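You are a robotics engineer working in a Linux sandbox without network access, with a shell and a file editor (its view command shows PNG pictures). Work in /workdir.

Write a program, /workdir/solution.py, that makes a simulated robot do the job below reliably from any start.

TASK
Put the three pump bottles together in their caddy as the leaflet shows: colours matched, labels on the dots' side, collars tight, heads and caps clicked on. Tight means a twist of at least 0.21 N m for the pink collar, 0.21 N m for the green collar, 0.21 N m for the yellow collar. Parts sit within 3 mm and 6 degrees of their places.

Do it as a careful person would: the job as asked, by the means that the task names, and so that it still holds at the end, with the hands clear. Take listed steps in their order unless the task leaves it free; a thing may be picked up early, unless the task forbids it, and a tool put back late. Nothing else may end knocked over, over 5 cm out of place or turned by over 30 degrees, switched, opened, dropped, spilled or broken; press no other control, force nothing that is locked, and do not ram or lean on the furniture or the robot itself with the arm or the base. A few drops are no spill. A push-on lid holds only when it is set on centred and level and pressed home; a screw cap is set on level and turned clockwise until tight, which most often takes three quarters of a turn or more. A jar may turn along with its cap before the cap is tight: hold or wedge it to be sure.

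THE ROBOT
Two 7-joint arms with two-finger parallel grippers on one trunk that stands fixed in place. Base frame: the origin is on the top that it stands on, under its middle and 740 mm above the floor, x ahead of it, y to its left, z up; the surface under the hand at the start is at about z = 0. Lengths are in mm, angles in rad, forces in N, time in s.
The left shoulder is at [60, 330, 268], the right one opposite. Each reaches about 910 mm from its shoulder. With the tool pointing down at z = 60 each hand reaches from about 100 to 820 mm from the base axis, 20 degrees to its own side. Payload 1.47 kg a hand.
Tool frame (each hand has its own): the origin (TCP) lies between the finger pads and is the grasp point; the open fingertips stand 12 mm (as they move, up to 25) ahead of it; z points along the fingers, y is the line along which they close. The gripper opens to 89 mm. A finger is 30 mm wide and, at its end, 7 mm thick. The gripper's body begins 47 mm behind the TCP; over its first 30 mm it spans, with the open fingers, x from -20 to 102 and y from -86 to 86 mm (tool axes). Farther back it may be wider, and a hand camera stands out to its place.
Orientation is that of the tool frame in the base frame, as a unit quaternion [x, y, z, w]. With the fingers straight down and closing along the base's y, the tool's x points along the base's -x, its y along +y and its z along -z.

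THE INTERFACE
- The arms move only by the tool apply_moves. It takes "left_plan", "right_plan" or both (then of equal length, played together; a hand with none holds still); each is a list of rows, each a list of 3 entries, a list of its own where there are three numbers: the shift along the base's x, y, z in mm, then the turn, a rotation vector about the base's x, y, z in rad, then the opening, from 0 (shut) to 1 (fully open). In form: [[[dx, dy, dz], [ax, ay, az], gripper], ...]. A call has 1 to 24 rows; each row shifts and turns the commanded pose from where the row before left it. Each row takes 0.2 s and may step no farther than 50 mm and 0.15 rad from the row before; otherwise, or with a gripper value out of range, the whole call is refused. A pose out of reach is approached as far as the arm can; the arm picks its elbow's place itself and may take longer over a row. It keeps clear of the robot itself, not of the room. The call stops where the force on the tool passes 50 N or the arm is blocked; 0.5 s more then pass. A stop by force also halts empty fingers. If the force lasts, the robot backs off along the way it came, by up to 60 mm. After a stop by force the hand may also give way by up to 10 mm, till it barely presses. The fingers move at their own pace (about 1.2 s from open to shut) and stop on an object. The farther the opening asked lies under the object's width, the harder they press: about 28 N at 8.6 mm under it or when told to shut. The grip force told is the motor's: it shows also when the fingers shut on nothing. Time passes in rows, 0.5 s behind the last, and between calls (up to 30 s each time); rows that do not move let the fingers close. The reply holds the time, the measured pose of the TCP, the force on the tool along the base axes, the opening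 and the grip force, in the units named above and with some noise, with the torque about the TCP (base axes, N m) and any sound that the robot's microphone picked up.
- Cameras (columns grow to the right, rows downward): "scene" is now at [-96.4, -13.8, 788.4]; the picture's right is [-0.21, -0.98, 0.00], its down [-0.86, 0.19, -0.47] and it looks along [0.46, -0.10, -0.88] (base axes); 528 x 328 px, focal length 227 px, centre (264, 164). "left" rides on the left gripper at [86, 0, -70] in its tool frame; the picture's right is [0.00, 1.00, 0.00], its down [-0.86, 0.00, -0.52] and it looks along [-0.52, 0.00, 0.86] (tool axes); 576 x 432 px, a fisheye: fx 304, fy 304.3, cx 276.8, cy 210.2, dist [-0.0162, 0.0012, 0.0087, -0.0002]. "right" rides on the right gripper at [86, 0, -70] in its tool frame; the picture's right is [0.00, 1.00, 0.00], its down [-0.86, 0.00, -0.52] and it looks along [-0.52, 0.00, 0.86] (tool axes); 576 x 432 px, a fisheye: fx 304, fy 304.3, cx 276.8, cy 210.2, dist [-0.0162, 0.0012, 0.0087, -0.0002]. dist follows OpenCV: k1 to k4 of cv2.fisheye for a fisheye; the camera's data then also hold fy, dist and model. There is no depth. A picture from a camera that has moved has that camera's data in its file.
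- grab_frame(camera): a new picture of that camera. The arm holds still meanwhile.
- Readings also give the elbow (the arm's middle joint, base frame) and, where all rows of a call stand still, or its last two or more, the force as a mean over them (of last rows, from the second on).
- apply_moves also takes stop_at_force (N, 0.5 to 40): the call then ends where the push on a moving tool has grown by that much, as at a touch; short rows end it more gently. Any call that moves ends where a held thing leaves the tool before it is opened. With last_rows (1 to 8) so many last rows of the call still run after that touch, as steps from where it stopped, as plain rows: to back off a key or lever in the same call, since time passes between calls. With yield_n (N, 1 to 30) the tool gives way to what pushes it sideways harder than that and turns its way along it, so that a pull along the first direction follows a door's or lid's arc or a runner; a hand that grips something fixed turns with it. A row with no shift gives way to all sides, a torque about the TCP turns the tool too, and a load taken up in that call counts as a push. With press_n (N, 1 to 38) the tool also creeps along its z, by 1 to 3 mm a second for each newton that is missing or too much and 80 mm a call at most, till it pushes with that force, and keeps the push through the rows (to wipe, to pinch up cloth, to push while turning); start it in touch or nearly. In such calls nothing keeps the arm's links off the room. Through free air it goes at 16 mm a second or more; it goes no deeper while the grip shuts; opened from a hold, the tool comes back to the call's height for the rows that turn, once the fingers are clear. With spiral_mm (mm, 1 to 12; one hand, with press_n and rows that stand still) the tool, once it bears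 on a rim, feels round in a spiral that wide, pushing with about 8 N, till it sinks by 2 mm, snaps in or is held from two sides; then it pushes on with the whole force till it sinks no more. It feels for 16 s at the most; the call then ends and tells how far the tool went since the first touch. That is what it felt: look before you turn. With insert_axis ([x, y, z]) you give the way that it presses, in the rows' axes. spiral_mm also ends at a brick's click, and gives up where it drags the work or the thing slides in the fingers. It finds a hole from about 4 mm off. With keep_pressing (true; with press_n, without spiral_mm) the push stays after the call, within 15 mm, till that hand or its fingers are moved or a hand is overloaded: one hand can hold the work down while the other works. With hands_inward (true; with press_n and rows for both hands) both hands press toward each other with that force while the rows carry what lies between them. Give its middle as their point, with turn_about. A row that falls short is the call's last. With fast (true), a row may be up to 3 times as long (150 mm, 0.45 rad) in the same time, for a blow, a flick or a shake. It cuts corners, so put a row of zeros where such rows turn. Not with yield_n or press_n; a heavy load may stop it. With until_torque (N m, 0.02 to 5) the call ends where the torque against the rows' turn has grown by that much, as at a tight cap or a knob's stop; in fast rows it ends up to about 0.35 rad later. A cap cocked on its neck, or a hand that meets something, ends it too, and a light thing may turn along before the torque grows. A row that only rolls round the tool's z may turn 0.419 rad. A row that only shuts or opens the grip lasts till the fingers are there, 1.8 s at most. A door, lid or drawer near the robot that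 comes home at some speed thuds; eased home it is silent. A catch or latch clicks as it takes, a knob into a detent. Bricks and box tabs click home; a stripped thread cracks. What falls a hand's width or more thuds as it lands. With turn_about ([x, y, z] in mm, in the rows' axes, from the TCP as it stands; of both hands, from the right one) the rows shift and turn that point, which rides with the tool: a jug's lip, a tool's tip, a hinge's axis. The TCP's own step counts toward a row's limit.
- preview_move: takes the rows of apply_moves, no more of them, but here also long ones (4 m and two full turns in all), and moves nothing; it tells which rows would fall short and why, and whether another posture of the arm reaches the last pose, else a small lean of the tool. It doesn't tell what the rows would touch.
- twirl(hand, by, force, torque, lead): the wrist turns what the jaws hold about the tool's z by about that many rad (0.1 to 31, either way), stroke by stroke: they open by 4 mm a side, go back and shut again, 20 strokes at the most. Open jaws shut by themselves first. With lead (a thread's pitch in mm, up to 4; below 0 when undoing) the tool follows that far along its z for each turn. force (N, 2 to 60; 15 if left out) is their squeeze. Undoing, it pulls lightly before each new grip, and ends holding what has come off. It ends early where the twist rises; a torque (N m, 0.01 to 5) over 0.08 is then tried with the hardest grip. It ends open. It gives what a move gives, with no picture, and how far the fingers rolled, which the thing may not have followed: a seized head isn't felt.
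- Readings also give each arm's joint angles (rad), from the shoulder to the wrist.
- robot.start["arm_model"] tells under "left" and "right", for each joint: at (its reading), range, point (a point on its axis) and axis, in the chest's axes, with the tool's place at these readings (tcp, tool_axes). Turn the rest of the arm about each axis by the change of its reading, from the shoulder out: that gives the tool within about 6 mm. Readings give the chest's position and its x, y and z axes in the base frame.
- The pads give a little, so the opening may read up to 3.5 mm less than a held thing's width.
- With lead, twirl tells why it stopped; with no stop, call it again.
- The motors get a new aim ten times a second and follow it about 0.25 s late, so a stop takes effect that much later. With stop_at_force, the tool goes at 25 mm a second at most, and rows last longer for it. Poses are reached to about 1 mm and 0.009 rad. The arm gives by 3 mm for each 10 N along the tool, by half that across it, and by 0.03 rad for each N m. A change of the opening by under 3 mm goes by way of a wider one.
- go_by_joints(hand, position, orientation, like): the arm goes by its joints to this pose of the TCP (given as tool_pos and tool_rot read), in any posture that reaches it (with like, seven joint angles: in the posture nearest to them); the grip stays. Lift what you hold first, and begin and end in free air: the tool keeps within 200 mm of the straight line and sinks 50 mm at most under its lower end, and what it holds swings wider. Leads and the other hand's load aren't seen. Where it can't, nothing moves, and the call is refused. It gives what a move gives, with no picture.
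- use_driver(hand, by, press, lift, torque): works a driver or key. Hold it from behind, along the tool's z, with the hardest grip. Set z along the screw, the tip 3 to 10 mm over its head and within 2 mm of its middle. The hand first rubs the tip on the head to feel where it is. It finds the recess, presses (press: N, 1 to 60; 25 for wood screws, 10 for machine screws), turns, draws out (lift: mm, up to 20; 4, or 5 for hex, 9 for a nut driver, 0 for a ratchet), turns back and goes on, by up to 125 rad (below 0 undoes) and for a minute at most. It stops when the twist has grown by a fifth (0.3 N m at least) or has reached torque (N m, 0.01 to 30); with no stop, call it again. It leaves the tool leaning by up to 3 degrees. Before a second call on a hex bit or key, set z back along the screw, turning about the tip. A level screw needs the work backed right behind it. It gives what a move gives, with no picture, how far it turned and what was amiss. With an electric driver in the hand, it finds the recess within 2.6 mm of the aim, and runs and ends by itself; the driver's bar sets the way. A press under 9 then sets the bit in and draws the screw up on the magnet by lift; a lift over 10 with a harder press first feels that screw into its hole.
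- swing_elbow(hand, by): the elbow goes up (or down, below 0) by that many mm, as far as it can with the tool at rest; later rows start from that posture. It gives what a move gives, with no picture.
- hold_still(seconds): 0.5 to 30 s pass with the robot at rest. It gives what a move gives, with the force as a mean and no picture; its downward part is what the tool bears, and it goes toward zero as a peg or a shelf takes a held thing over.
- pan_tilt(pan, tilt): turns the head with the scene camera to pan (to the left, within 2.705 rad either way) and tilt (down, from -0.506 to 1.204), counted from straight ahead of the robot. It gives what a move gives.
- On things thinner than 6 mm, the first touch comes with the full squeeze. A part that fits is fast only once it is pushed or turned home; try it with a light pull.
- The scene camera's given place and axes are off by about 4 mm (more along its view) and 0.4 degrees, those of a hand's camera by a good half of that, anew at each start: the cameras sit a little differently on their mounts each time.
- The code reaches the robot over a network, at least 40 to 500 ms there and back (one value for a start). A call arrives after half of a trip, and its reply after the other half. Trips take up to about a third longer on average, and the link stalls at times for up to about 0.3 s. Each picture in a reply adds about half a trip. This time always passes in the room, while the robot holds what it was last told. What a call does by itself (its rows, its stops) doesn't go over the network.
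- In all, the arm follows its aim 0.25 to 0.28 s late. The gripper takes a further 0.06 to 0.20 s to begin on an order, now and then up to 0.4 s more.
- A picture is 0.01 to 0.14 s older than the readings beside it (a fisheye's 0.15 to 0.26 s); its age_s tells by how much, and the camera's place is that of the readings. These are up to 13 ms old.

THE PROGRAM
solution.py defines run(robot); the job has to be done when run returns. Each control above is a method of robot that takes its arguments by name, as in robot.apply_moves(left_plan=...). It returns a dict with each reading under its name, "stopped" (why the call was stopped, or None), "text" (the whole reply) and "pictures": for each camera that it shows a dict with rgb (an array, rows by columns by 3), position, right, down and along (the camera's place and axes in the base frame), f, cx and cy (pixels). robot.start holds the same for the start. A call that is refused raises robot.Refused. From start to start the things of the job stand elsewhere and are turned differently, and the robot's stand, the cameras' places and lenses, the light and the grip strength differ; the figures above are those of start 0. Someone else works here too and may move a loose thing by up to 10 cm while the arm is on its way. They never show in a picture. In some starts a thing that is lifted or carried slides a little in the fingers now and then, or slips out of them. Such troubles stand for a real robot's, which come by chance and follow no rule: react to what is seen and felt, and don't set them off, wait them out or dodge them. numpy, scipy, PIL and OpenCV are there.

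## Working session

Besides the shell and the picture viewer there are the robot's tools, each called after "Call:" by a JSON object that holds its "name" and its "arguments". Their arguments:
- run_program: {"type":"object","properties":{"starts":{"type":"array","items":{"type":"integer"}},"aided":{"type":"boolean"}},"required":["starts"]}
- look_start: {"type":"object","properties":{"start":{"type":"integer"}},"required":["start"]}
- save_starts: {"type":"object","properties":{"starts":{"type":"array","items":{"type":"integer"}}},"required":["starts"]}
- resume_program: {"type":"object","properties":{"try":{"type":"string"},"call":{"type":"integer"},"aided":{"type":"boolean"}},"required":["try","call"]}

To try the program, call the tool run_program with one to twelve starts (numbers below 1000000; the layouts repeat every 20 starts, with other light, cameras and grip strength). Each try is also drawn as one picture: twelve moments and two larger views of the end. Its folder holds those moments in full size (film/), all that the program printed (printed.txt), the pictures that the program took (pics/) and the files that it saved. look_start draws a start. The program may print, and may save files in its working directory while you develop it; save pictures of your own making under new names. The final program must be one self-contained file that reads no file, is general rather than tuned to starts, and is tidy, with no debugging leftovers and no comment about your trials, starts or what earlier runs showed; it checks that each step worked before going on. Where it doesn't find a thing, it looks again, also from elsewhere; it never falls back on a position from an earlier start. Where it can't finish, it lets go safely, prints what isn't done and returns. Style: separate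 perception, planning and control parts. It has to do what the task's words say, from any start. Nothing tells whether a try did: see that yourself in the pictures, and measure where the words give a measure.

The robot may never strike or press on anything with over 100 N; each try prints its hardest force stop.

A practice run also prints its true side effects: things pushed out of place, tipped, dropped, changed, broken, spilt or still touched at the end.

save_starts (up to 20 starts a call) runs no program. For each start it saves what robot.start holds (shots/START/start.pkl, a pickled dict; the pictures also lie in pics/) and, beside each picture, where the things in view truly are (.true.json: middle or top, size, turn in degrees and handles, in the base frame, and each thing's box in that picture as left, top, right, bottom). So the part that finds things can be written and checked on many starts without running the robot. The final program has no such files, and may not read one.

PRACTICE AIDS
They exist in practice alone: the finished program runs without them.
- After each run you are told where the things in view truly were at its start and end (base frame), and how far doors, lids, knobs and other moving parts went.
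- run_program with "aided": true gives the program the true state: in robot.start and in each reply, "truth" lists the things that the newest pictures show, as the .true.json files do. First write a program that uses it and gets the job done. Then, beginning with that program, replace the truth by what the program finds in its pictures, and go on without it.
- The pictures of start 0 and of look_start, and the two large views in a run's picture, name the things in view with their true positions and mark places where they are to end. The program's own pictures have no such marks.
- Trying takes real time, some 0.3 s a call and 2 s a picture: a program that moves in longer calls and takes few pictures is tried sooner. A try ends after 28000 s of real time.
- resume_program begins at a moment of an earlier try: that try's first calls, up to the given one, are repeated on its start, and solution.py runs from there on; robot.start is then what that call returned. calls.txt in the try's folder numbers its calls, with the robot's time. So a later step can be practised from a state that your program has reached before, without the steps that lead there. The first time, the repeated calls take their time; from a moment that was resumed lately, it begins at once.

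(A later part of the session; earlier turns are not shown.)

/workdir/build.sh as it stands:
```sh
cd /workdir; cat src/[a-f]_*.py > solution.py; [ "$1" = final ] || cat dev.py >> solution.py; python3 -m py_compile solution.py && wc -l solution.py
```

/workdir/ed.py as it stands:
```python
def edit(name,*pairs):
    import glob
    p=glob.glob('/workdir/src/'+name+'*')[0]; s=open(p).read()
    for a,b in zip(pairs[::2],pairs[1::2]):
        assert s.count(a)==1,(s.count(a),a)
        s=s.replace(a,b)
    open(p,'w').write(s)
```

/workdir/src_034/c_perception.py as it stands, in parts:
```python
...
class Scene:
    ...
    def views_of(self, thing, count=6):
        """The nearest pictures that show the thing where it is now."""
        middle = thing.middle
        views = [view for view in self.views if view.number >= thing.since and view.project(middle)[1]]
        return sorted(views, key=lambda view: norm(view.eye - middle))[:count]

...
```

View /workdir/v/z2b.png

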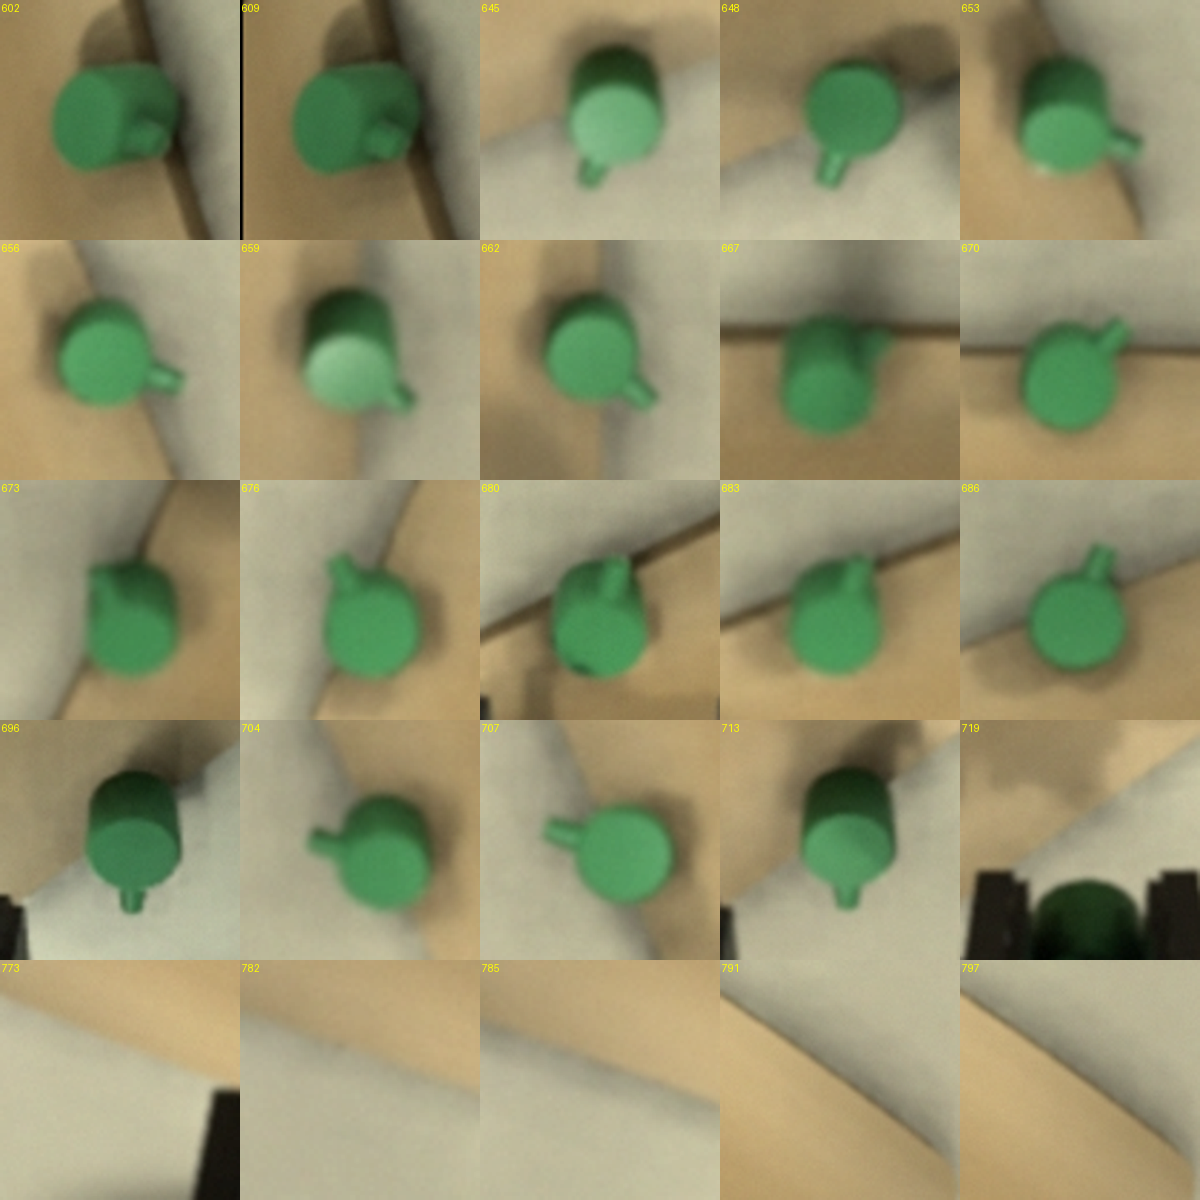

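```bash
cd /workdir; ls; diff -r src src_034; cmp solution.py final_034.py && echo same; wc -l solution.py
```

```text
__pycache__
all2.sh
bias.py
build.sh
cs.py
dev.py
dlv.py
ed.py
exp0.py
exp_press.py
fails.py
final_026.py
final_034.py
g0.py
geo_fit.py
inject.py
k.py
kin0.py
lab.py
lib0.py
lib_final.txt
m.py
mc.py
mc0.txt
mos.py
off.py
pics
plot.py
pr_a.py
pr_b.py
pr_common.py
probe.py
replay.py
rp.py
runs
sh.py
shots
slides.py
solution.py
src
src_013
src_019
src_020
src_021
src_023
src_025
src_026
src_033
src_034
start0
t1.py
t2.py
t3.py
t4.py
t5.py
t6.py
t7.py
top.py
tr.py
u1.py
u10.py
u11.py
u12.py
u13.py
u14.py
u15.py
u2.py
u3.py
u4.py
u5.py
u6.py
u7.py
u8.py
u9.py
v
w0.py
w1.py
w2.py
w3.py
w4.py
w5.py
w6.py
w7.py
x1.py
x2.py
x3.py
x4.py
x5.py
y1.py
y2.py
y3.py
z1.py
z2.py
z3.py
z4.py
z5.py
z6.py
z7.py
z8.py
diff -r src/d_planning.py src_034/d_planning.py
254,271d253
<     def way_up(self, joints, tool, body):
<         """The route from the tool to its entry; where the arm is stretched or cramped, after a step aside."""
<         entry, inward = self.entry(tool), heading(self.arm.base - tool[:3, 3])
<         route = self.route(joints, tool, entry, body)
<         if route is not None:
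<             return route
<         gap = min(self.gap(tool, body) - 1, 8)
<         for length, rise, veer in itertools.product((15, 30, 60), (25, 0, 55), (0, 0.9, -0.9, math.pi)):
<             step = length * level(inward + veer) + rise * Z
<             aside = shifted(tool, step)
<             eased = self.arm.follow(joints, aside, 12)
<             if self.arm_is_clear(eased, aside, body) and all(self.gap(shifted(tool, step * share), body) > gap
<                                                              for share in np.linspace(0.1, 1, 10)):
<                 route = self.route(eased, aside, entry, body)
<                 if route is not None:
<                     return Route(sweep(tool, aside) + [aside] + route.poses, route.joints)
<         return None
< 
471c453
<             clear = backed_off(end, standoff(part, grasp))
---
>             rest = sweep(over, end) + sweep(end, backed_off(end, standoff(part, grasp)))
473,474c455
<             last = route and space.trace(route.joints, sweep(over, end) + sweep(end, clear), open_hand, 1)
<             if last is not None and space.way_up(last, clear, open_hand) and self.leads_on(part.at(goal)):
---
>             if route and space.trace(route.joints, rest, open_hand, 1) is not None and self.leads_on(part.at(goal)):
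diff -r src/e_control.py src_034/e_control.py
176c176
<         route = space.way_up(rig.joints(hand), tool, Body(rig.width(hand)))
---
>         route = space.route(rig.joints(hand), tool, entry, Body(rig.width(hand)))
diff -r src/f_job.py src_034/f_job.py
11c11
<     HEIGHT_TOLERANCE, LEAN_TOLERANCE, NOZZLE_TOLERANCE = 3.5, 0.09, 0.04
---
>     HEIGHT_TOLERANCE, LEAN_TOLERANCE, NOZZLE_TOLERANCE = 3.5, 0.09, 0.05
same
2682 solution.py
```

```bash
cd /workdir; grep -n "def choose_lookalike" -A48 src/c_*.py; cat z8.py
```

```text
467:    def choose_lookalike(self, thing):
468-        """Turns the thing to the one among its like poses that its marks speak for.
469-
470-        Gives their score, and its lead over the best pose that is turned clearly otherwise.
471-        """
472-        views = self.views_of(thing, 30 if thing.kind == "bottle" else 4)
473-        poses = [thing.pose @ lookalike for lookalike in thing.shape.lookalikes]
474-        scores = [self.mark_score(thing, pose, views) + 0.4 * (pose[2, 2] > 0.5) for pose in poses]
475-        thing.pose = poses[np.argmax(scores)]
476-        rivals = [score for score, pose in zip(scores, poses) if np.trace(pose[:3, :3].T @ thing.pose[:3, :3]) < 2.2]
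477-        return max(scores), max(scores) - max(rivals, default=-1.0)
478-
479-    def resting_heights(self, thing, place, rotation):
480-        """The heights at which the part's lowest point may be; an upright pump can only hang."""
481-        if thing.kind == "pump" and rotation[2, 2] > 0.95:
482-            return [RACK_HEIGHT + thing.shape.vertices[:, 2].min()]
483-        return self.supports(place) if place[2] < RACK_HEIGHT else []
484-
485-    def resting_prior(self, thing, lean=0.27, gap=4.5):
486-        """The prior for a part that stands or lies flat on a surface, if it is within that lean and gap over one."""
487-        shape, rotation = thing.shape, thing.pose[:3, :3]
488-        up = rotation[2]
489-        lying_round = thing.kind != "bottle" and abs(up[2]) < 0.7
490-        flat = unit(up * [1, 1, 0]) if lying_round else np.round(up / abs(up).max() * 0.51)
491-        correction = np.cross(rotation @ flat, Z)
492-        if norm(correction) > lean:
493-            return None
494-        pose = turned(thing.pose, correction, thing.middle)
495-        solid_vertices = shape.blocks[0].corners if thing.kind == "head" else shape.vertices
496-        bottom = to_outer(pose, solid_vertices)[:, 2].min()
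497-        rise = min((height - bottom for height in self.resting_heights(thing, thing.middle, rotation)),
498-                   key=abs, default=math.inf)
499-        if not -gap < rise < 3 * gap:
500-            return None
501-        along = unit(pose[:3, 2] * [1, 1, 0]) if lying_round else X
502-        axes = np.column_stack([along, np.cross(Z, along), Z])
503-        return Prior(shifted(pose, Z * rise), axes, [15, 15, 0.1, 0.3 if lying_round else 0.002, 0.002, 0.3])
504-
505-    def refine(self, part, reaches=(5, 3, 2)):
506-        """Fits a loose part to the pictures that show it."""
507-        views = self.views_of(part)
508-        sway = 0.01 if part.kind == "pump" and tilt_of(part.pose) < 0.1 else 0.3
509-        self.fit([(part, views, loose_prior(part.pose, angle=sway))], reaches)
510-        marks, lead = self.choose_lookalike(part)
511-        self.fit([(part, views, loose_prior(part.pose, angle=sway))], (2, 2))
512-        sunk = min(self.supports(part.middle)) - to_outer(part.pose, part.shape.vertices)[:, 2].min()
513-        quality, prior = self.quality(part, views) - 0.04 * max(sunk - 2, 0), self.resting_prior(part)
514-        fits = [Fit(quality + 0.05 * marks, quality, lead, part.pose)]
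515-        if prior and views:
from lab import *
from lab import _maps
run=sys.argv[1]; seq=eval(sys.argv[2])
sc=scene_of(run); p=stage(sc,'head','green'); g,P,W=_maps(run)
def show(tag,f): print(tag,'merit %.2f q %.2f lead %.2f'%f[:3],p.middle,'tilt %.0f yaw %.0f'%(np.degrees(tilt_of(p.pose)),np.degrees(heading(p.pose[:3,0]))),[P[v.name] for v in sc.views_of(p)])
print(p.middle,tilt_of(p.pose),[b.pose[:3,3] for b in sc.boards],sc.rack.pose[:3,3],[c.offset[:3,3] for c in sc.cameras.values()])
for k in range(24,P.index(seq[0][0][0])): byview(sc,run,k)
pl=Planner(sc,KIN)
for look,hover in seq:
    first=sc.view_count
    for n in look: byview(sc,run,P.index(n))
    show('update',sc.update(p,first))
    h,gr=pl.grasp(p); T=p.pose@inverse(gr.hold); pl.failures.append((h,T)); cam=backed_off(T,standoff(p,gr))@CAMERA_MOUNT
    W[g[P.index(hover)]-1]=37; v=byview(sc,run,P.index(hover)); 
    print('   plan',h,gr.attitude is None,gr.opening,cam[:3,3],cam[:3,2],' real',v.told_pose[:3,3],v.told_pose[:3,2],'tcp',v.tool[:3,3],v.tool[:3,2])
    show('  hover',sc.refine(p))
```

```bash
cd /workdir; sed -n 395,560p src/c_perception.py
```

```text
        """Moves things, and if asked the cameras too, till their outlines lie on edges in the pictures.

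        Each job is a thing with its views and its prior.
        """
        cameras = list(self.cameras.values()) if calibrate else []
        size = 6 * (len(jobs) + len(cameras))
        for reach in reaches:
            stiffness, pull, rows = np.zeros((size, size)), np.zeros(size), []
            for index, (thing, views, prior) in enumerate(jobs):
                own = slice(6 * index, 6 * index + 6)
                axes = np.kron(np.eye(2), prior.axes)
                stiffness[own, own] = axes / np.square(prior.spread) @ axes.T
                pull[own] = np.concatenate([to_outer(prior.anchor, thing.shape.middle) - thing.middle,
                                            difference(prior.anchor, thing.pose)[1]])
                for view, edges in zip(views, self.edges(thing, views, reach)):
                    slopes = np.zeros((len(edges.offsets), size))
                    slopes[:, own] = edge_slopes(edges, thing.middle)
                    if calibrate:
                        start = 6 * (len(jobs) + cameras.index(view.camera))
                        to_camera = np.kron(np.eye(2), view.pose[:3, :3])
                        slopes[:, start:start + 6] = -edge_slopes(edges, view.eye) @ to_camera
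                    rows.append((slopes, edges.offsets, edge_weights(edges, thing)))
            for index, camera in enumerate(cameras, len(jobs)):
                own = slice(6 * index, 6 * index + 6)
                stiffness[own, own] = np.diag(np.repeat([3.0, 0.005], 3) ** -2)
                pull[own] = np.concatenate(difference(np.eye(4), camera.offset))
            if not rows:
                return
            step = robust_step(*map(np.concatenate, zip(*rows)), stiffness, pull, 0.5 + reach / 2).reshape(-1, 6)
            for (thing, _, _), change in zip(jobs, step):
                thing.pose = shifted(turned(thing.pose, change[3:], thing.middle), change[:3])
            for camera, change in zip(cameras, step[len(jobs):]):
                camera.offset = camera.offset @ make_pose(change[:3], turn(change[3:]))

    def quality(self, thing, views):
        """The share of the thing's visible outline that lies on edges in the pictures."""
        edges = self.edges(thing, views, 3)
        on_edge = sum(np.exp(-(each.offsets / 1.3) ** 2).sum() for each in edges)
        return on_edge / (sum(each.expected for each in edges) + 5)

    def mark_score(self, thing, pose, views, marks=None):
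        """How well the pictures show labels, nozzles, rims and holes where this pose puts them."""
        others = Solid.union(other.solid for other in self.things([thing]))
        body = thing.shape.solid.only([0]).at(pose)
        score = 0.0
        for mark in marks or thing.shape.marks:
            name = thing.colour if mark.layer == "tint" else mark.layer
            points = to_outer(pose, mark.points)
            total, weight = 0.0, 0.04
            for view in views:
                pixels, seen = view.project(points)
                towards = view.eye - points
                if mark.normals is None:
                    weights = np.isinf(body.first_hit(view.eye, points, 1.5)) * 1.0
                else:
                    weights = np.maximum((mark.normals @ pose[:3, :3].T * unit(towards)).sum(1) - 0.2, 0)
                weights *= seen * (250 / norm(towards)) ** 2
                if not weights.any():
                    continue
                weights *= Solid.union([others, view.robot_solid]).first_hit(view.eye, points) > 1
                values = view.layer(name, view.colours(pixels[None]))[0]
                if mark.reference is not None:
                    reference = view.project(to_outer(pose, mark.reference))[0]
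                    values = values - view.layer(name, view.colours(reference[None]))[0]
                total += (weights * np.clip(values - mark.threshold, -0.25, 0.25)).mean()
                weight += weights.mean()
            score += mark.gain * total / weight
        return score

    def label_score(self, bottle, pose, views):
        return self.mark_score(bottle, pose, views, bottle.shape.marks[:1])

    def choose_lookalike(self, thing):
        """Turns the thing to the one among its like poses that its marks speak for.

        Gives their score, and its lead over the best pose that is turned clearly otherwise.
        """
        views = self.views_of(thing, 30 if thing.kind == "bottle" else 4)
        poses = [thing.pose @ lookalike for lookalike in thing.shape.lookalikes]
        scores = [self.mark_score(thing, pose, views) + 0.4 * (pose[2, 2] > 0.5) for pose in poses]
        thing.pose = poses[np.argmax(scores)]
        rivals = [score for score, pose in zip(scores, poses) if np.trace(pose[:3, :3].T @ thing.pose[:3, :3]) < 2.2]
        return max(scores), max(scores) - max(rivals, default=-1.0)

    def resting_heights(self, thing, place, rotation):
        """The heights at which the part's lowest point may be; an upright pump can only hang."""
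        if thing.kind == "pump" and rotation[2, 2] > 0.95:
            return [RACK_HEIGHT + thing.shape.vertices[:, 2].min()]
        return self.supports(place) if place[2] < RACK_HEIGHT else []

    def resting_prior(self, thing, lean=0.27, gap=4.5):
        """The prior for a part that stands or lies flat on a surface, if it is within that lean and gap over one."""
        shape, rotation = thing.shape, thing.pose[:3, :3]
        up = rotation[2]
        lying_round = thing.kind != "bottle" and abs(up[2]) < 0.7
        flat = unit(up * [1, 1, 0]) if lying_round else np.round(up / abs(up).max() * 0.51)
        correction = np.cross(rotation @ flat, Z)
        if norm(correction) > lean:
            return None
        pose = turned(thing.pose, correction, thing.middle)
        solid_vertices = shape.blocks[0].corners if thing.kind == "head" else shape.vertices
        bottom = to_outer(pose, solid_vertices)[:, 2].min()
        rise = min((height - bottom for height in self.resting_heights(thing, thing.middle, rotation)),
                   key=abs, default=math.inf)
        if not -gap < rise < 3 * gap:
            return None
        along = unit(pose[:3, 2] * [1, 1, 0]) if lying_round else X
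        axes = np.column_stack([along, np.cross(Z, along), Z])
        return Prior(shifted(pose, Z * rise), axes, [15, 15, 0.1, 0.3 if lying_round else 0.002, 0.002, 0.3])

    def refine(self, part, reaches=(5, 3, 2)):
        """Fits a loose part to the pictures that show it."""
        views = self.views_of(part)
        sway = 0.01 if part.kind == "pump" and tilt_of(part.pose) < 0.1 else 0.3
        self.fit([(part, views, loose_prior(part.pose, angle=sway))], reaches)
        marks, lead = self.choose_lookalike(part)
        self.fit([(part, views, loose_prior(part.pose, angle=sway))], (2, 2))
        sunk = min(self.supports(part.middle)) - to_outer(part.pose, part.shape.vertices)[:, 2].min()
        quality, prior = self.quality(part, views) - 0.04 * max(sunk - 2, 0), self.resting_prior(part)
        fits = [Fit(quality + 0.05 * marks, quality, lead, part.pose)]
        if prior and views:
            sight = sum(unit(view.eye - part.middle) for view in views)
            rise = part.at(prior.anchor).middle[2] - part.middle[2]
            part.pose = shifted(prior.anchor, sight * [1, 1, 0] * rise / sight[2])
            self.fit([(part, views, prior)], (3, 2, 2))
            quality = self.quality(part, views)
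            fits.append(Fit(quality + 0.05 * marks + 0.08, quality, lead, part.pose))
        best = max(fits, key=lambda fit: fit.merit)
        part.pose = best.pose
        return best

    # -- Finding things

    def evidence(self, thing, views, trust=True):
        """For each view, where it shows the thing's colour and how much each pixel counts.

        With trust, the other things are taken to be where they were last seen.
        """
        known = [other for other in self.things([thing]) if trust and other.kind not in ("leaflet", "post")]
        twins = [other for other in known if other.colour == thing.colour]
        big = [other.solid for other in self.things() if other.kind in ("leaflet", "post")]
        triples = []
        for view in views:
            values = np.clip(view.layer(thing.colour) / thing.shape.tint * 3 - 0.9, 0, 1)
            weights = view.free_pixels(Solid.union([view.robot_solid, *big])) * ~view.cover(twins)
            triples.append((view, values, weights * np.where(view.cover(known), 0.3 + 0.7 * values, 1)))
        return triples

    def candidate_places(self, thing, evidence, near):
        """The places at which the pictures agree most on a patch of the thing's colour and size."""
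        heights = [{"bottle": 25, "cap": 25, "pump": RACK_HEIGHT + 8}.get(thing.kind, 11)]
        if near is not None:
            heights += [CADDY_HEIGHT + 10] + [8] * (thing.kind == "pump")
        radius = {"bottle": 22, "cap": 17, "collar": 13}.get(thing.kind, 7) / 4
        found = []
        for height in heights:
            grid = self.table_grid(4, height)
            votes = vote(evidence, grid)
            scores = ndimage.gaussian_filter(votes, radius / 2)
            scores -= 0.6 * ndimage.gaussian_filter(votes, radius * 1.8)
            if near is not None:
                scores *= 1 / (1 + (norm((grid - near)[..., :2]) / 400) ** 2)
            found += [(scores[index], grid[index]) for index in peaks(scores, 3, 9)]
        found.sort(key=lambda entry: -entry[0])
        return [place for score, place in found[:3] if score > max(0.08, 0.5 * found[0][0])]
```

```bash
cd /workdir; sh build.sh; time python3 z8.py runs/036_start255 "(((615,618),624),((627,630),640),((648,651),655),((658,661),671),((679,682),690))"; cp final_034.py solution.py; grep -n "lookalikes" src/*.py; cat lab.py
```

```text
2834 solution.py
[ 388.48 -188.69   15.34] 0.0004109668708119142 [array([373.71, 288.7 ,   0.53]), array([ 374.72, -287.58,    0.06])] [ 463.76 -290.83    0.  ] [array([-1.23,  2.3 , -1.17]), array([ 0.52, -2.93, -2.2 ])]
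update merit 0.98 q 0.81 lead 1.34 [ 386.54 -188.01   15.33] tilt 0 yaw -101 [405, 426, 420, 618, 413, 520]
   plan right True 30.877945489485764 [ 301.1  -193.81  146.84] [ 0.52  0.03 -0.86]  real [ 300.8 -192.9  145.4] [ 0.52  0.03 -0.85] tcp [ 386.75 -187.52   75.73] [ 0.01 -0.   -1.  ]
  hover merit 0.77 q 0.65 lead 0.59 [ 386.46 -188.03   15.29] tilt 0 yaw -68 [405, 426, 420, 624, 618, 413]
update merit 0.78 q 0.65 lead 0.59 [ 386.37 -188.     15.34] tilt 0 yaw -74 [405, 426, 420, 624, 630, 618]
   plan left True 30.877945489485764 [ 459.92 -144.16  146.85] [-0.44 -0.26 -0.86]  real [ 460.8 -148.1  148.5] [-0.45 -0.25 -0.86] tcp [ 385.97 -189.45   78.06] [ 0.  0. -1.]
  hover merit 0.81 q 0.69 lead 0.59 [ 386.31 -188.06   15.4 ] tilt 0 yaw -75 [405, 426, 420, 624, 640, 630]
update merit 0.80 q 0.68 lead 0.59 [ 386.28 -188.07   15.41] tilt 0 yaw -72 [405, 426, 420, 624, 640, 630]
   plan right True 30.877945489485764 [ 457.96 -141.2   146.91] [-0.43 -0.28 -0.86]  real [ 457.7 -141.9  149.1] [-0.43 -0.29 -0.86] tcp [ 386.98 -189.8    78.56] [ 0.  0. -1.]
  hover merit 0.79 q 0.67 lead 0.00 [ 386.53 -188.1    15.27] tilt 0 yaw -71 [405, 426, 420, 624, 640, 655]
update merit 0.94 q 0.82 lead 0.01 [ 386.56 -188.1    15.26] tilt 0 yaw -101 [405, 426, 420, 624, 640, 655]
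   plan left True 30.877945489485764 [ 301.06 -193.64  146.74] [ 0.52  0.03 -0.86]  real [ 313.9 -234.2  145.2] [ 0.43  0.28 -0.86] tcp [ 385.27 -187.4    74.58] [-0. -0. -1.]
  hover merit 1.01 q 0.84 lead 1.54 [ 386.44 -188.19   15.29] tilt 0 yaw -101 [426, 420, 671, 624, 640, 655]
update merit 1.01 q 0.83 lead 1.54 [ 386.44 -188.19   15.29] tilt 0 yaw -101 [426, 420, 671, 624, 640, 655]
   plan right True 30.829141390263004 [ 302.37 -171.49  146.75] [ 0.51 -0.1  -0.86]  real [ 301.1 -193.8  144.9] [ 0.52  0.03 -0.86] tcp [ 386.69 -188.23   74.8 ] [ 0. -0. -1.]
  hover merit 1.02 q 0.85 lead 1.55 [ 386.39 -188.27   15.27] tilt 0 yaw -101 [426, 690, 671, 624, 640, 655]
src/b_models.py:43:        self.lookalikes = [flip @ make_pose(rotation=turn(Z * spin)) for flip in turns for spin in circle(spins)]
src/c_perception.py:473:        poses = [thing.pose @ lookalike for lookalike in thing.shape.lookalikes]
from top import *
import json,glob
def picview(sc,run,n,width=89):
    f=glob.glob(f'{run}/pics/{n:03d}_*.png')[0]; p=json.load(open(f[:-3]+'json')); p['rgb']=cv2.imread(f)[...,::-1]
    h='left' if 'left' in f.split('/')[-1] else 'right'
    T=make_pose(p['position'],Rotation.from_matrix(np.column_stack([p['right'],p['down'],p['along']])).as_matrix())@inverse(CAMERA_MOUNT)
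    m=[l for l in open(run+'/calls.log') if l.startswith(f'{n-1} ')]
    if m: width=float(m[0].split(' w ')[1].split()[0])
    pl=Planner(sc,KIN); o=other_hand(h); q=KIN[h].natural(T)
    S=[Solid.of(finger_blocks(width)).at(T),Solid.of(KIN[o].blocks(KIN[o].natural(pl.parks[o]))),Body(89).solid.at(pl.parks[o])]+([Solid.of(KIN[h].blocks(q))] if q is not None else [])
    v=sc.add_view(h,p,Solid.union(S)); v.name=n; v.tool=T; return v
def picnums(run): return [n for n in sorted(int(f.split('/')[-1].split('_')[0]) for f in glob.glob(run+'/pics/*.png')) if n>0 and glob.glob(f'{run}/pics/{n:03d}_[lr]*.png')]
def surveyed(run,n=16):
    sc=Scene()
    for k in picnums(run)[:n]: picview(sc,run,k)
    sc.learn_table_colour(); return sc
import functools,ast,re
@functools.lru_cache(None)
def _maps(run):
    g=[int(l.split()[0]) for l in open(run+'/calls.txt') if 'grab_frame' in l]
    W={}
    for l in open(run+'/calls.log'):
        if ' w ' in l: W[int(l.split()[0])]=float(l.split(' w ')[1].split()[0])
    return g,picnums(run),W
def byview(sc,run,k,load=None):
    g,p,W=_maps(run); n=p[k]
    f=glob.glob(f'{run}/pics/{n:03d}_*.png')[0]; pic=json.load(open(f[:-3]+'json')); pic['rgb']=cv2.imread(f)[...,::-1]
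    h='left' if 'left' in f.split('/')[-1] else 'right'
    T=make_pose(pic['position'],Rotation.from_matrix(np.column_stack([pic['right'],pic['down'],pic['along']])).as_matrix())@inverse(CAMERA_MOUNT)
    pl=Planner(sc,KIN); o=other_hand(h); q=KIN[h].natural(T)
    S=[Solid.of(finger_blocks(W.get(g[k]-1,89))).at(T),Solid.of(KIN[o].blocks(KIN[o].natural(pl.parks[o]))),Body(89).solid.at(pl.parks[o])]+([Solid.of(KIN[h].blocks(q))] if q is not None else [])
    v=sc.add_view(h,pic,Solid.union(S)); v.name=k; v.tool=T; v.call=g[k]; return v
def viewof(run,call): return int(np.searchsorted(_maps(run)[0],call,'right'))-1
def scene_of(run):
    f='/tmp/u_'+run.split('/')[-1]+'.pkl'
    if os.path.exists(f):
        sc=pickle.load(open(f,'rb'))
        for t in [sc.caddy,sc.rack,sc.leaflet,sc.post,*sc.boards,*sc.parts.values()]: t.shape=SHAPES[t.kind]
        return sc
    sc=Scene()
    for k in range(16): byview(sc,run,k)
    sc.find_furniture(); sc.find_parts()
    for k in range(16,24): byview(sc,run,k)
    sc.calibrate(); sc.orient_caddy(); pickle.dump(sc,open(f,'wb')); return sc
def stage(sc,kind,col):
    for k in STEPS:
        for c in COLOURS:
            p=sc.parts[k,c]
            if (k,c)==(kind,col): return p
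            p.pose=sc.seat(p); p.seated=True
def whole(v,text=''):
    im=np.clip(v.image[...,::-1]*1.4,0,255).astype(np.uint8); cv2.putText(im,f'{v.name} #{v.call} {text}',(3,14),0,.5,(0,255,255)); return im
real	0m18.096s
user	0m16.796s
sys	0m0.448s
```

```bash
cd /workdir; grep -n "def views_of" -A22 src/c_perception.py; sed -n 25,50p src/b_models.py; grep -n '"head"' -A14 src/b_models.py | head -60
cp -r src /tmp/src_pre
python3 - <<'E'
from ed import edit
edit('c_','views = self.views_of(thing, 30 if thing.kind == "bottle" else 4)','views = self.views_of(thing, {"bottle": 30, "head": 8}.get(thing.kind, 4))')
E
sh build.sh;  python3 z8.py runs/036_start255 "(((615,618),624),((627,630),640),((648,651),655),((658,661),671),((679,682),690))"; cp final_034.py solution.py
```

```text
370:    def views_of(self, thing, count=6):
371-        """The nearest pictures that show the thing where it is now."""
372-        middle = thing.middle
373-        views = [view for view in self.views if view.number >= thing.since and view.project(middle)[1]]
374-        return sorted(views, key=lambda view: norm(view.eye - middle))[:count]
375-
376-    def supports(self, place):
377-        """The heights of the surfaces on which something near the place may rest."""
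378-        outside = min(((abs(to_inner(board.pose, place)) - board.shape.blocks[0].half)[:2].max()
379-                       for board in self.boards), default=math.inf)
380-        heights = [0.0] * int(outside > -30) + [BOARD_HEIGHT] * int(outside < 30)
381-        if self.caddy.pose is not None and self.caddy.solid.distance(place[None] * [1, 1, 0])[0] < 5:
382-            heights += [SEAT_HEIGHTS["bottle"], CADDY_HEIGHT]
383-        return heights
384-
385-    # -- Fitting outlines to edges
386-
387-    def edges(self, thing, views, reach):
388-        others = self.things([thing])
389-        twins = Solid.union(other.solid for other in others if thing.colour and other.colour == thing.colour)
390-        boards = [board.shape.solid.at(shifted(board.pose, Z * -1.5)) for board in self.boards]
391-        solid = Solid.union([other.solid for other in others] + boards)
392-        return [find_edges(thing, view, solid, twins, reach) for view in views]
Mark = namedtuple("Mark", "points normals layer gain threshold reference", defaults=[None])


class Shape:
    """What a kind of thing looks like, in its own frame."""

    def __init__(self, blocks, contours=None, tint=0.5, marks=(), spins=1, flips=False, spacing=3.0):
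        self.blocks = blocks
        self.solid = Solid.of(blocks)
        self.contours = contours or blocks
        self.contour_vertices = [block.vertices() for block in self.contours]
        self.tint = tint
        self.marks = marks
        self.middle = blocks[0].frame[:3, 3]
        self.vertices = np.vstack([block.corners for block in blocks])
        self.size = norm(self.vertices - self.middle).max()
        self.cloud = np.vstack([block.surface(spacing) for block in blocks])
        turns = [np.eye(4)] + [turned(np.eye(4), X * math.pi, self.middle)] * flips
        self.lookalikes = [flip @ make_pose(rotation=turn(Z * spin)) for flip in turns for spin in circle(spins)]


def square(half, zs, radius=0.0, x=0.0):
    return box((x - half, x + half), (-half, half), zs, radius)


def make_shapes():
8:STEPS = ("bottle", "pump", "collar", "head", "cap")
9-HANDS = ("left", "right")
10-
11-# A part's z axis points up when it is assembled; labels, nozzles and the caddy's dots face its -y.
12-POCKETS = {"pink": -75.0, "green": 0.0, "yellow": 75.0}
13:SEAT_HEIGHTS = {"bottle": 10.0, "pump": 116.0, "collar": 103.0, "head": 136.5, "cap": 94.0}
14-CADDY_HEIGHT = 40.0
15-HEAD_HEIGHT = 14.7
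16-BOARD_HEIGHT = 8.0
17-RACK_HEIGHT = 116.0
18-LEAFLET_SHEET = make_pose((0, 0, 0), turn(Y * math.radians(30.3)))
19-RACK_PITCH = 70.0
20-TABLE_SIZE = np.array([800.0, 1400.0])
21-SIDE_WALL_GAP = 90.0  # from the table's right edge; the back wall stands at its far edge
22-
23-# A mark tells poses with like outlines apart. Its score is gain * (layer - reference - threshold),
24-# with the reference taken at a second set of points if there is one.
25-Mark = namedtuple("Mark", "points normals layer gain threshold reference", defaults=[None])
26-
27-
--
64:        "head": Shape([disc(8.5, 0, HEAD_HEIGHT), rod((0, -7, 11.5), (0, -14.3, 11.5), 2.4)], spins=24, flips=True,
65-                      marks=[Mark(nozzle, None, "tint", 4.0, 0.15),
66-                             Mark(ring(1.5, 15, 6), Z, "luma", 2.0, -0.25, ring(6.5, 15, 6)),
67-                             Mark(ring(1.5, 0, 6), -Z, "luma", -2.0, -0.25, ring(6.5, 0, 6))], spacing=2.5),
68-        "cap": Shape([disc(19.3, 0, 63), disc(20.0, 0, 8)], tint=0.2, flips=True,
69-                     marks=[Mark(ring(20, 4), ring(1, 0), "tint", 4.0, 0.0, ring(19.3, 16))]),
70-        "caddy": Shape([box((-114, 114), (-38, 38), (0, CADDY_HEIGHT), 12.0)] + dots, spacing=4.0,
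71-                       contours=[box((-114, 114), (-38, 38), (CADDY_HEIGHT, CADDY_HEIGHT), 12.0)] + pockets),
72-        "board": Shape([box((-120, 120), (-125, 125), (0, BOARD_HEIGHT), 10.0)], tint=0.17, spacing=5.0,
73-                       contours=[box((-120, 120), (-125, 125), (BOARD_HEIGHT, BOARD_HEIGHT), 10.0)]),
74-        "rack": Shape([box((-15, 15), (-102, 102), (108, RACK_HEIGHT))]
75-                      + [box((-17, 17), (side * 93, side * 103), (0, RACK_HEIGHT)) for side in (-1, 1)],
76-                      spacing=4.0),
77-        "leaflet": Shape([box((-2, 6), (-215, 215), (0, 310), frame=LEAFLET_SHEET),
78-                          box((0, 200), (-215, 215), (0, 6)), box((100, 200), (-215, 215), (0, 170))],
2834 solution.py
[ 388.48 -188.69   15.34] 0.0004109668708119142 [array([373.71, 288.7 ,   0.53]), array([ 374.72, -287.58,    0.06])] [ 463.76 -290.83    0.  ] [array([-1.23,  2.3 , -1.17]), array([ 0.52, -2.93, -2.2 ])]
update merit 0.98 q 0.81 lead 1.39 [ 386.54 -188.01   15.33] tilt 0 yaw -101 [405, 426, 420, 618, 413, 520]
   plan right True 30.877945489485764 [ 301.1  -193.81  146.84] [ 0.52  0.03 -0.86]  real [ 300.8 -192.9  145.4] [ 0.52  0.03 -0.85] tcp [ 386.75 -187.52   75.73] [ 0.01 -0.   -1.  ]
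  hover merit 0.98 q 0.81 lead 1.35 [ 386.52 -188.01   15.25] tilt 0 yaw -101 [405, 426, 420, 624, 618, 413]
update merit 0.96 q 0.80 lead 1.46 [ 386.43 -188.     15.3 ] tilt 0 yaw -101 [405, 426, 420, 624, 630, 618]
   plan left True 30.877945489485764 [ 300.96 -193.7   146.79] [ 0.52  0.03 -0.86]  real [ 460.8 -148.1  148.5] [-0.45 -0.25 -0.86] tcp [ 385.97 -189.45   78.06] [ 0.  0. -1.]
  hover merit 1.01 q 0.84 lead 1.44 [ 386.36 -188.07   15.41] tilt 0 yaw -101 [405, 426, 420, 624, 640, 630]
update merit 1.01 q 0.84 lead 1.44 [ 386.36 -188.08   15.41] tilt 0 yaw -101 [405, 426, 420, 624, 640, 630]
   plan right True 30.829141390263004 [ 302.25 -171.78  146.89] [ 0.51 -0.1  -0.86]  real [ 457.7 -141.9  149.1] [-0.43 -0.29 -0.86] tcp [ 386.98 -189.8    78.56] [ 0.  0. -1.]
  hover merit 0.98 q 0.81 lead 1.51 [ 386.56 -188.1    15.26] tilt 0 yaw -101 [405, 426, 420, 624, 640, 655]
update merit 0.99 q 0.82 lead 1.56 [ 386.56 -188.1    15.26] tilt 0 yaw -101 [405, 426, 420, 624, 640, 655]
   plan left True 30.829141390263004 [ 302.49 -171.52  151.23] [ 0.51 -0.1  -0.86]  real [ 313.9 -234.2  145.2] [ 0.43  0.28 -0.86] tcp [ 385.27 -187.4    74.58] [-0. -0. -1.]
  hover merit 1.01 q 0.84 lead 1.56 [ 386.44 -188.19   15.29] tilt 0 yaw -101 [426, 420, 671, 624, 640, 655]
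update merit 1.01 q 0.84 lead 1.57 [ 386.44 -188.19   15.29] tilt 0 yaw -101 [426, 420, 671, 624, 640, 655]
   plan right True 30.877945489485764 [ 309.54 -150.31  151.24] [ 0.46 -0.23 -0.86]  real [ 301.1 -193.8  144.9] [ 0.52  0.03 -0.86] tcp [ 386.69 -188.23   74.8 ] [ 0. -0. -1.]
  hover merit 1.02 q 0.85 lead 1.58 [ 386.38 -188.27   15.27] tilt 0 yaw -101 [426, 690, 671, 624, 640, 655]
```

```bash
cd /workdir; awk 'length>120' src/*.py; rm -rf src_039; cp -r src src_039; sh build.sh final; cp solution.py final_039.py; python3 -c "import ast;ast.parse(open('solution.py').read())"; python3 -m pyflakes solution.py 2>&1 | head; diff final_034.py solution.py | head -70; grep -n "open(\|pickle\|imwrite\|truth" solution.py
```

```text
2701 solution.py
python3.13: No module named pyflakes
933c933
<         views = self.views_of(thing, 30 if thing.kind == "bottle" else 4)
---
>         views = self.views_of(thing, {"bottle": 30, "head": 8}.get(thing.kind, 4))
1612a1613,1630
>     def way_up(self, joints, tool, body):
>         """The route from the tool to its entry; where the arm is stretched or cramped, after a step aside."""
>         entry, inward = self.entry(tool), heading(self.arm.base - tool[:3, 3])
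>         route = self.route(joints, tool, entry, body)
>         if route is not None:
>             return route
>         gap = min(self.gap(tool, body) - 1, 8)
>         for length, rise, veer in itertools.product((15, 30, 60), (25, 0, 55), (0, 0.9, -0.9, math.pi)):
>             step = length * level(inward + veer) + rise * Z
>             aside = shifted(tool, step)
>             eased = self.arm.follow(joints, aside, 12)
>             if self.arm_is_clear(eased, aside, body) and all(self.gap(shifted(tool, step * share), body) > gap
>                                                              for share in np.linspace(0.1, 1, 10)):
>                 route = self.route(eased, aside, entry, body)
>                 if route is not None:
>                     return Route(sweep(tool, aside) + [aside] + route.poses, route.joints)
>         return None
> 
1812c1830
<             rest = sweep(over, end) + sweep(end, backed_off(end, standoff(part, grasp)))
---
>             clear = backed_off(end, standoff(part, grasp))
1814c1832,1833
<             if route and space.trace(route.joints, rest, open_hand, 1) is not None and self.leads_on(part.at(goal)):
---
>             last = route and space.trace(route.joints, sweep(over, end) + sweep(end, clear), open_hand, 1)
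>             if last is not None and space.way_up(last, clear, open_hand) and self.leads_on(part.at(goal)):
2104c2123
<         route = space.route(rig.joints(hand), tool, entry, Body(rig.width(hand)))
---
>         route = space.way_up(rig.joints(hand), tool, Body(rig.width(hand)))
2433c2452
<     HEIGHT_TOLERANCE, LEAN_TOLERANCE, NOZZLE_TOLERANCE = 3.5, 0.09, 0.05
---
>     HEIGHT_TOLERANCE, LEAN_TOLERANCE, NOZZLE_TOLERANCE = 3.5, 0.09, 0.04
```

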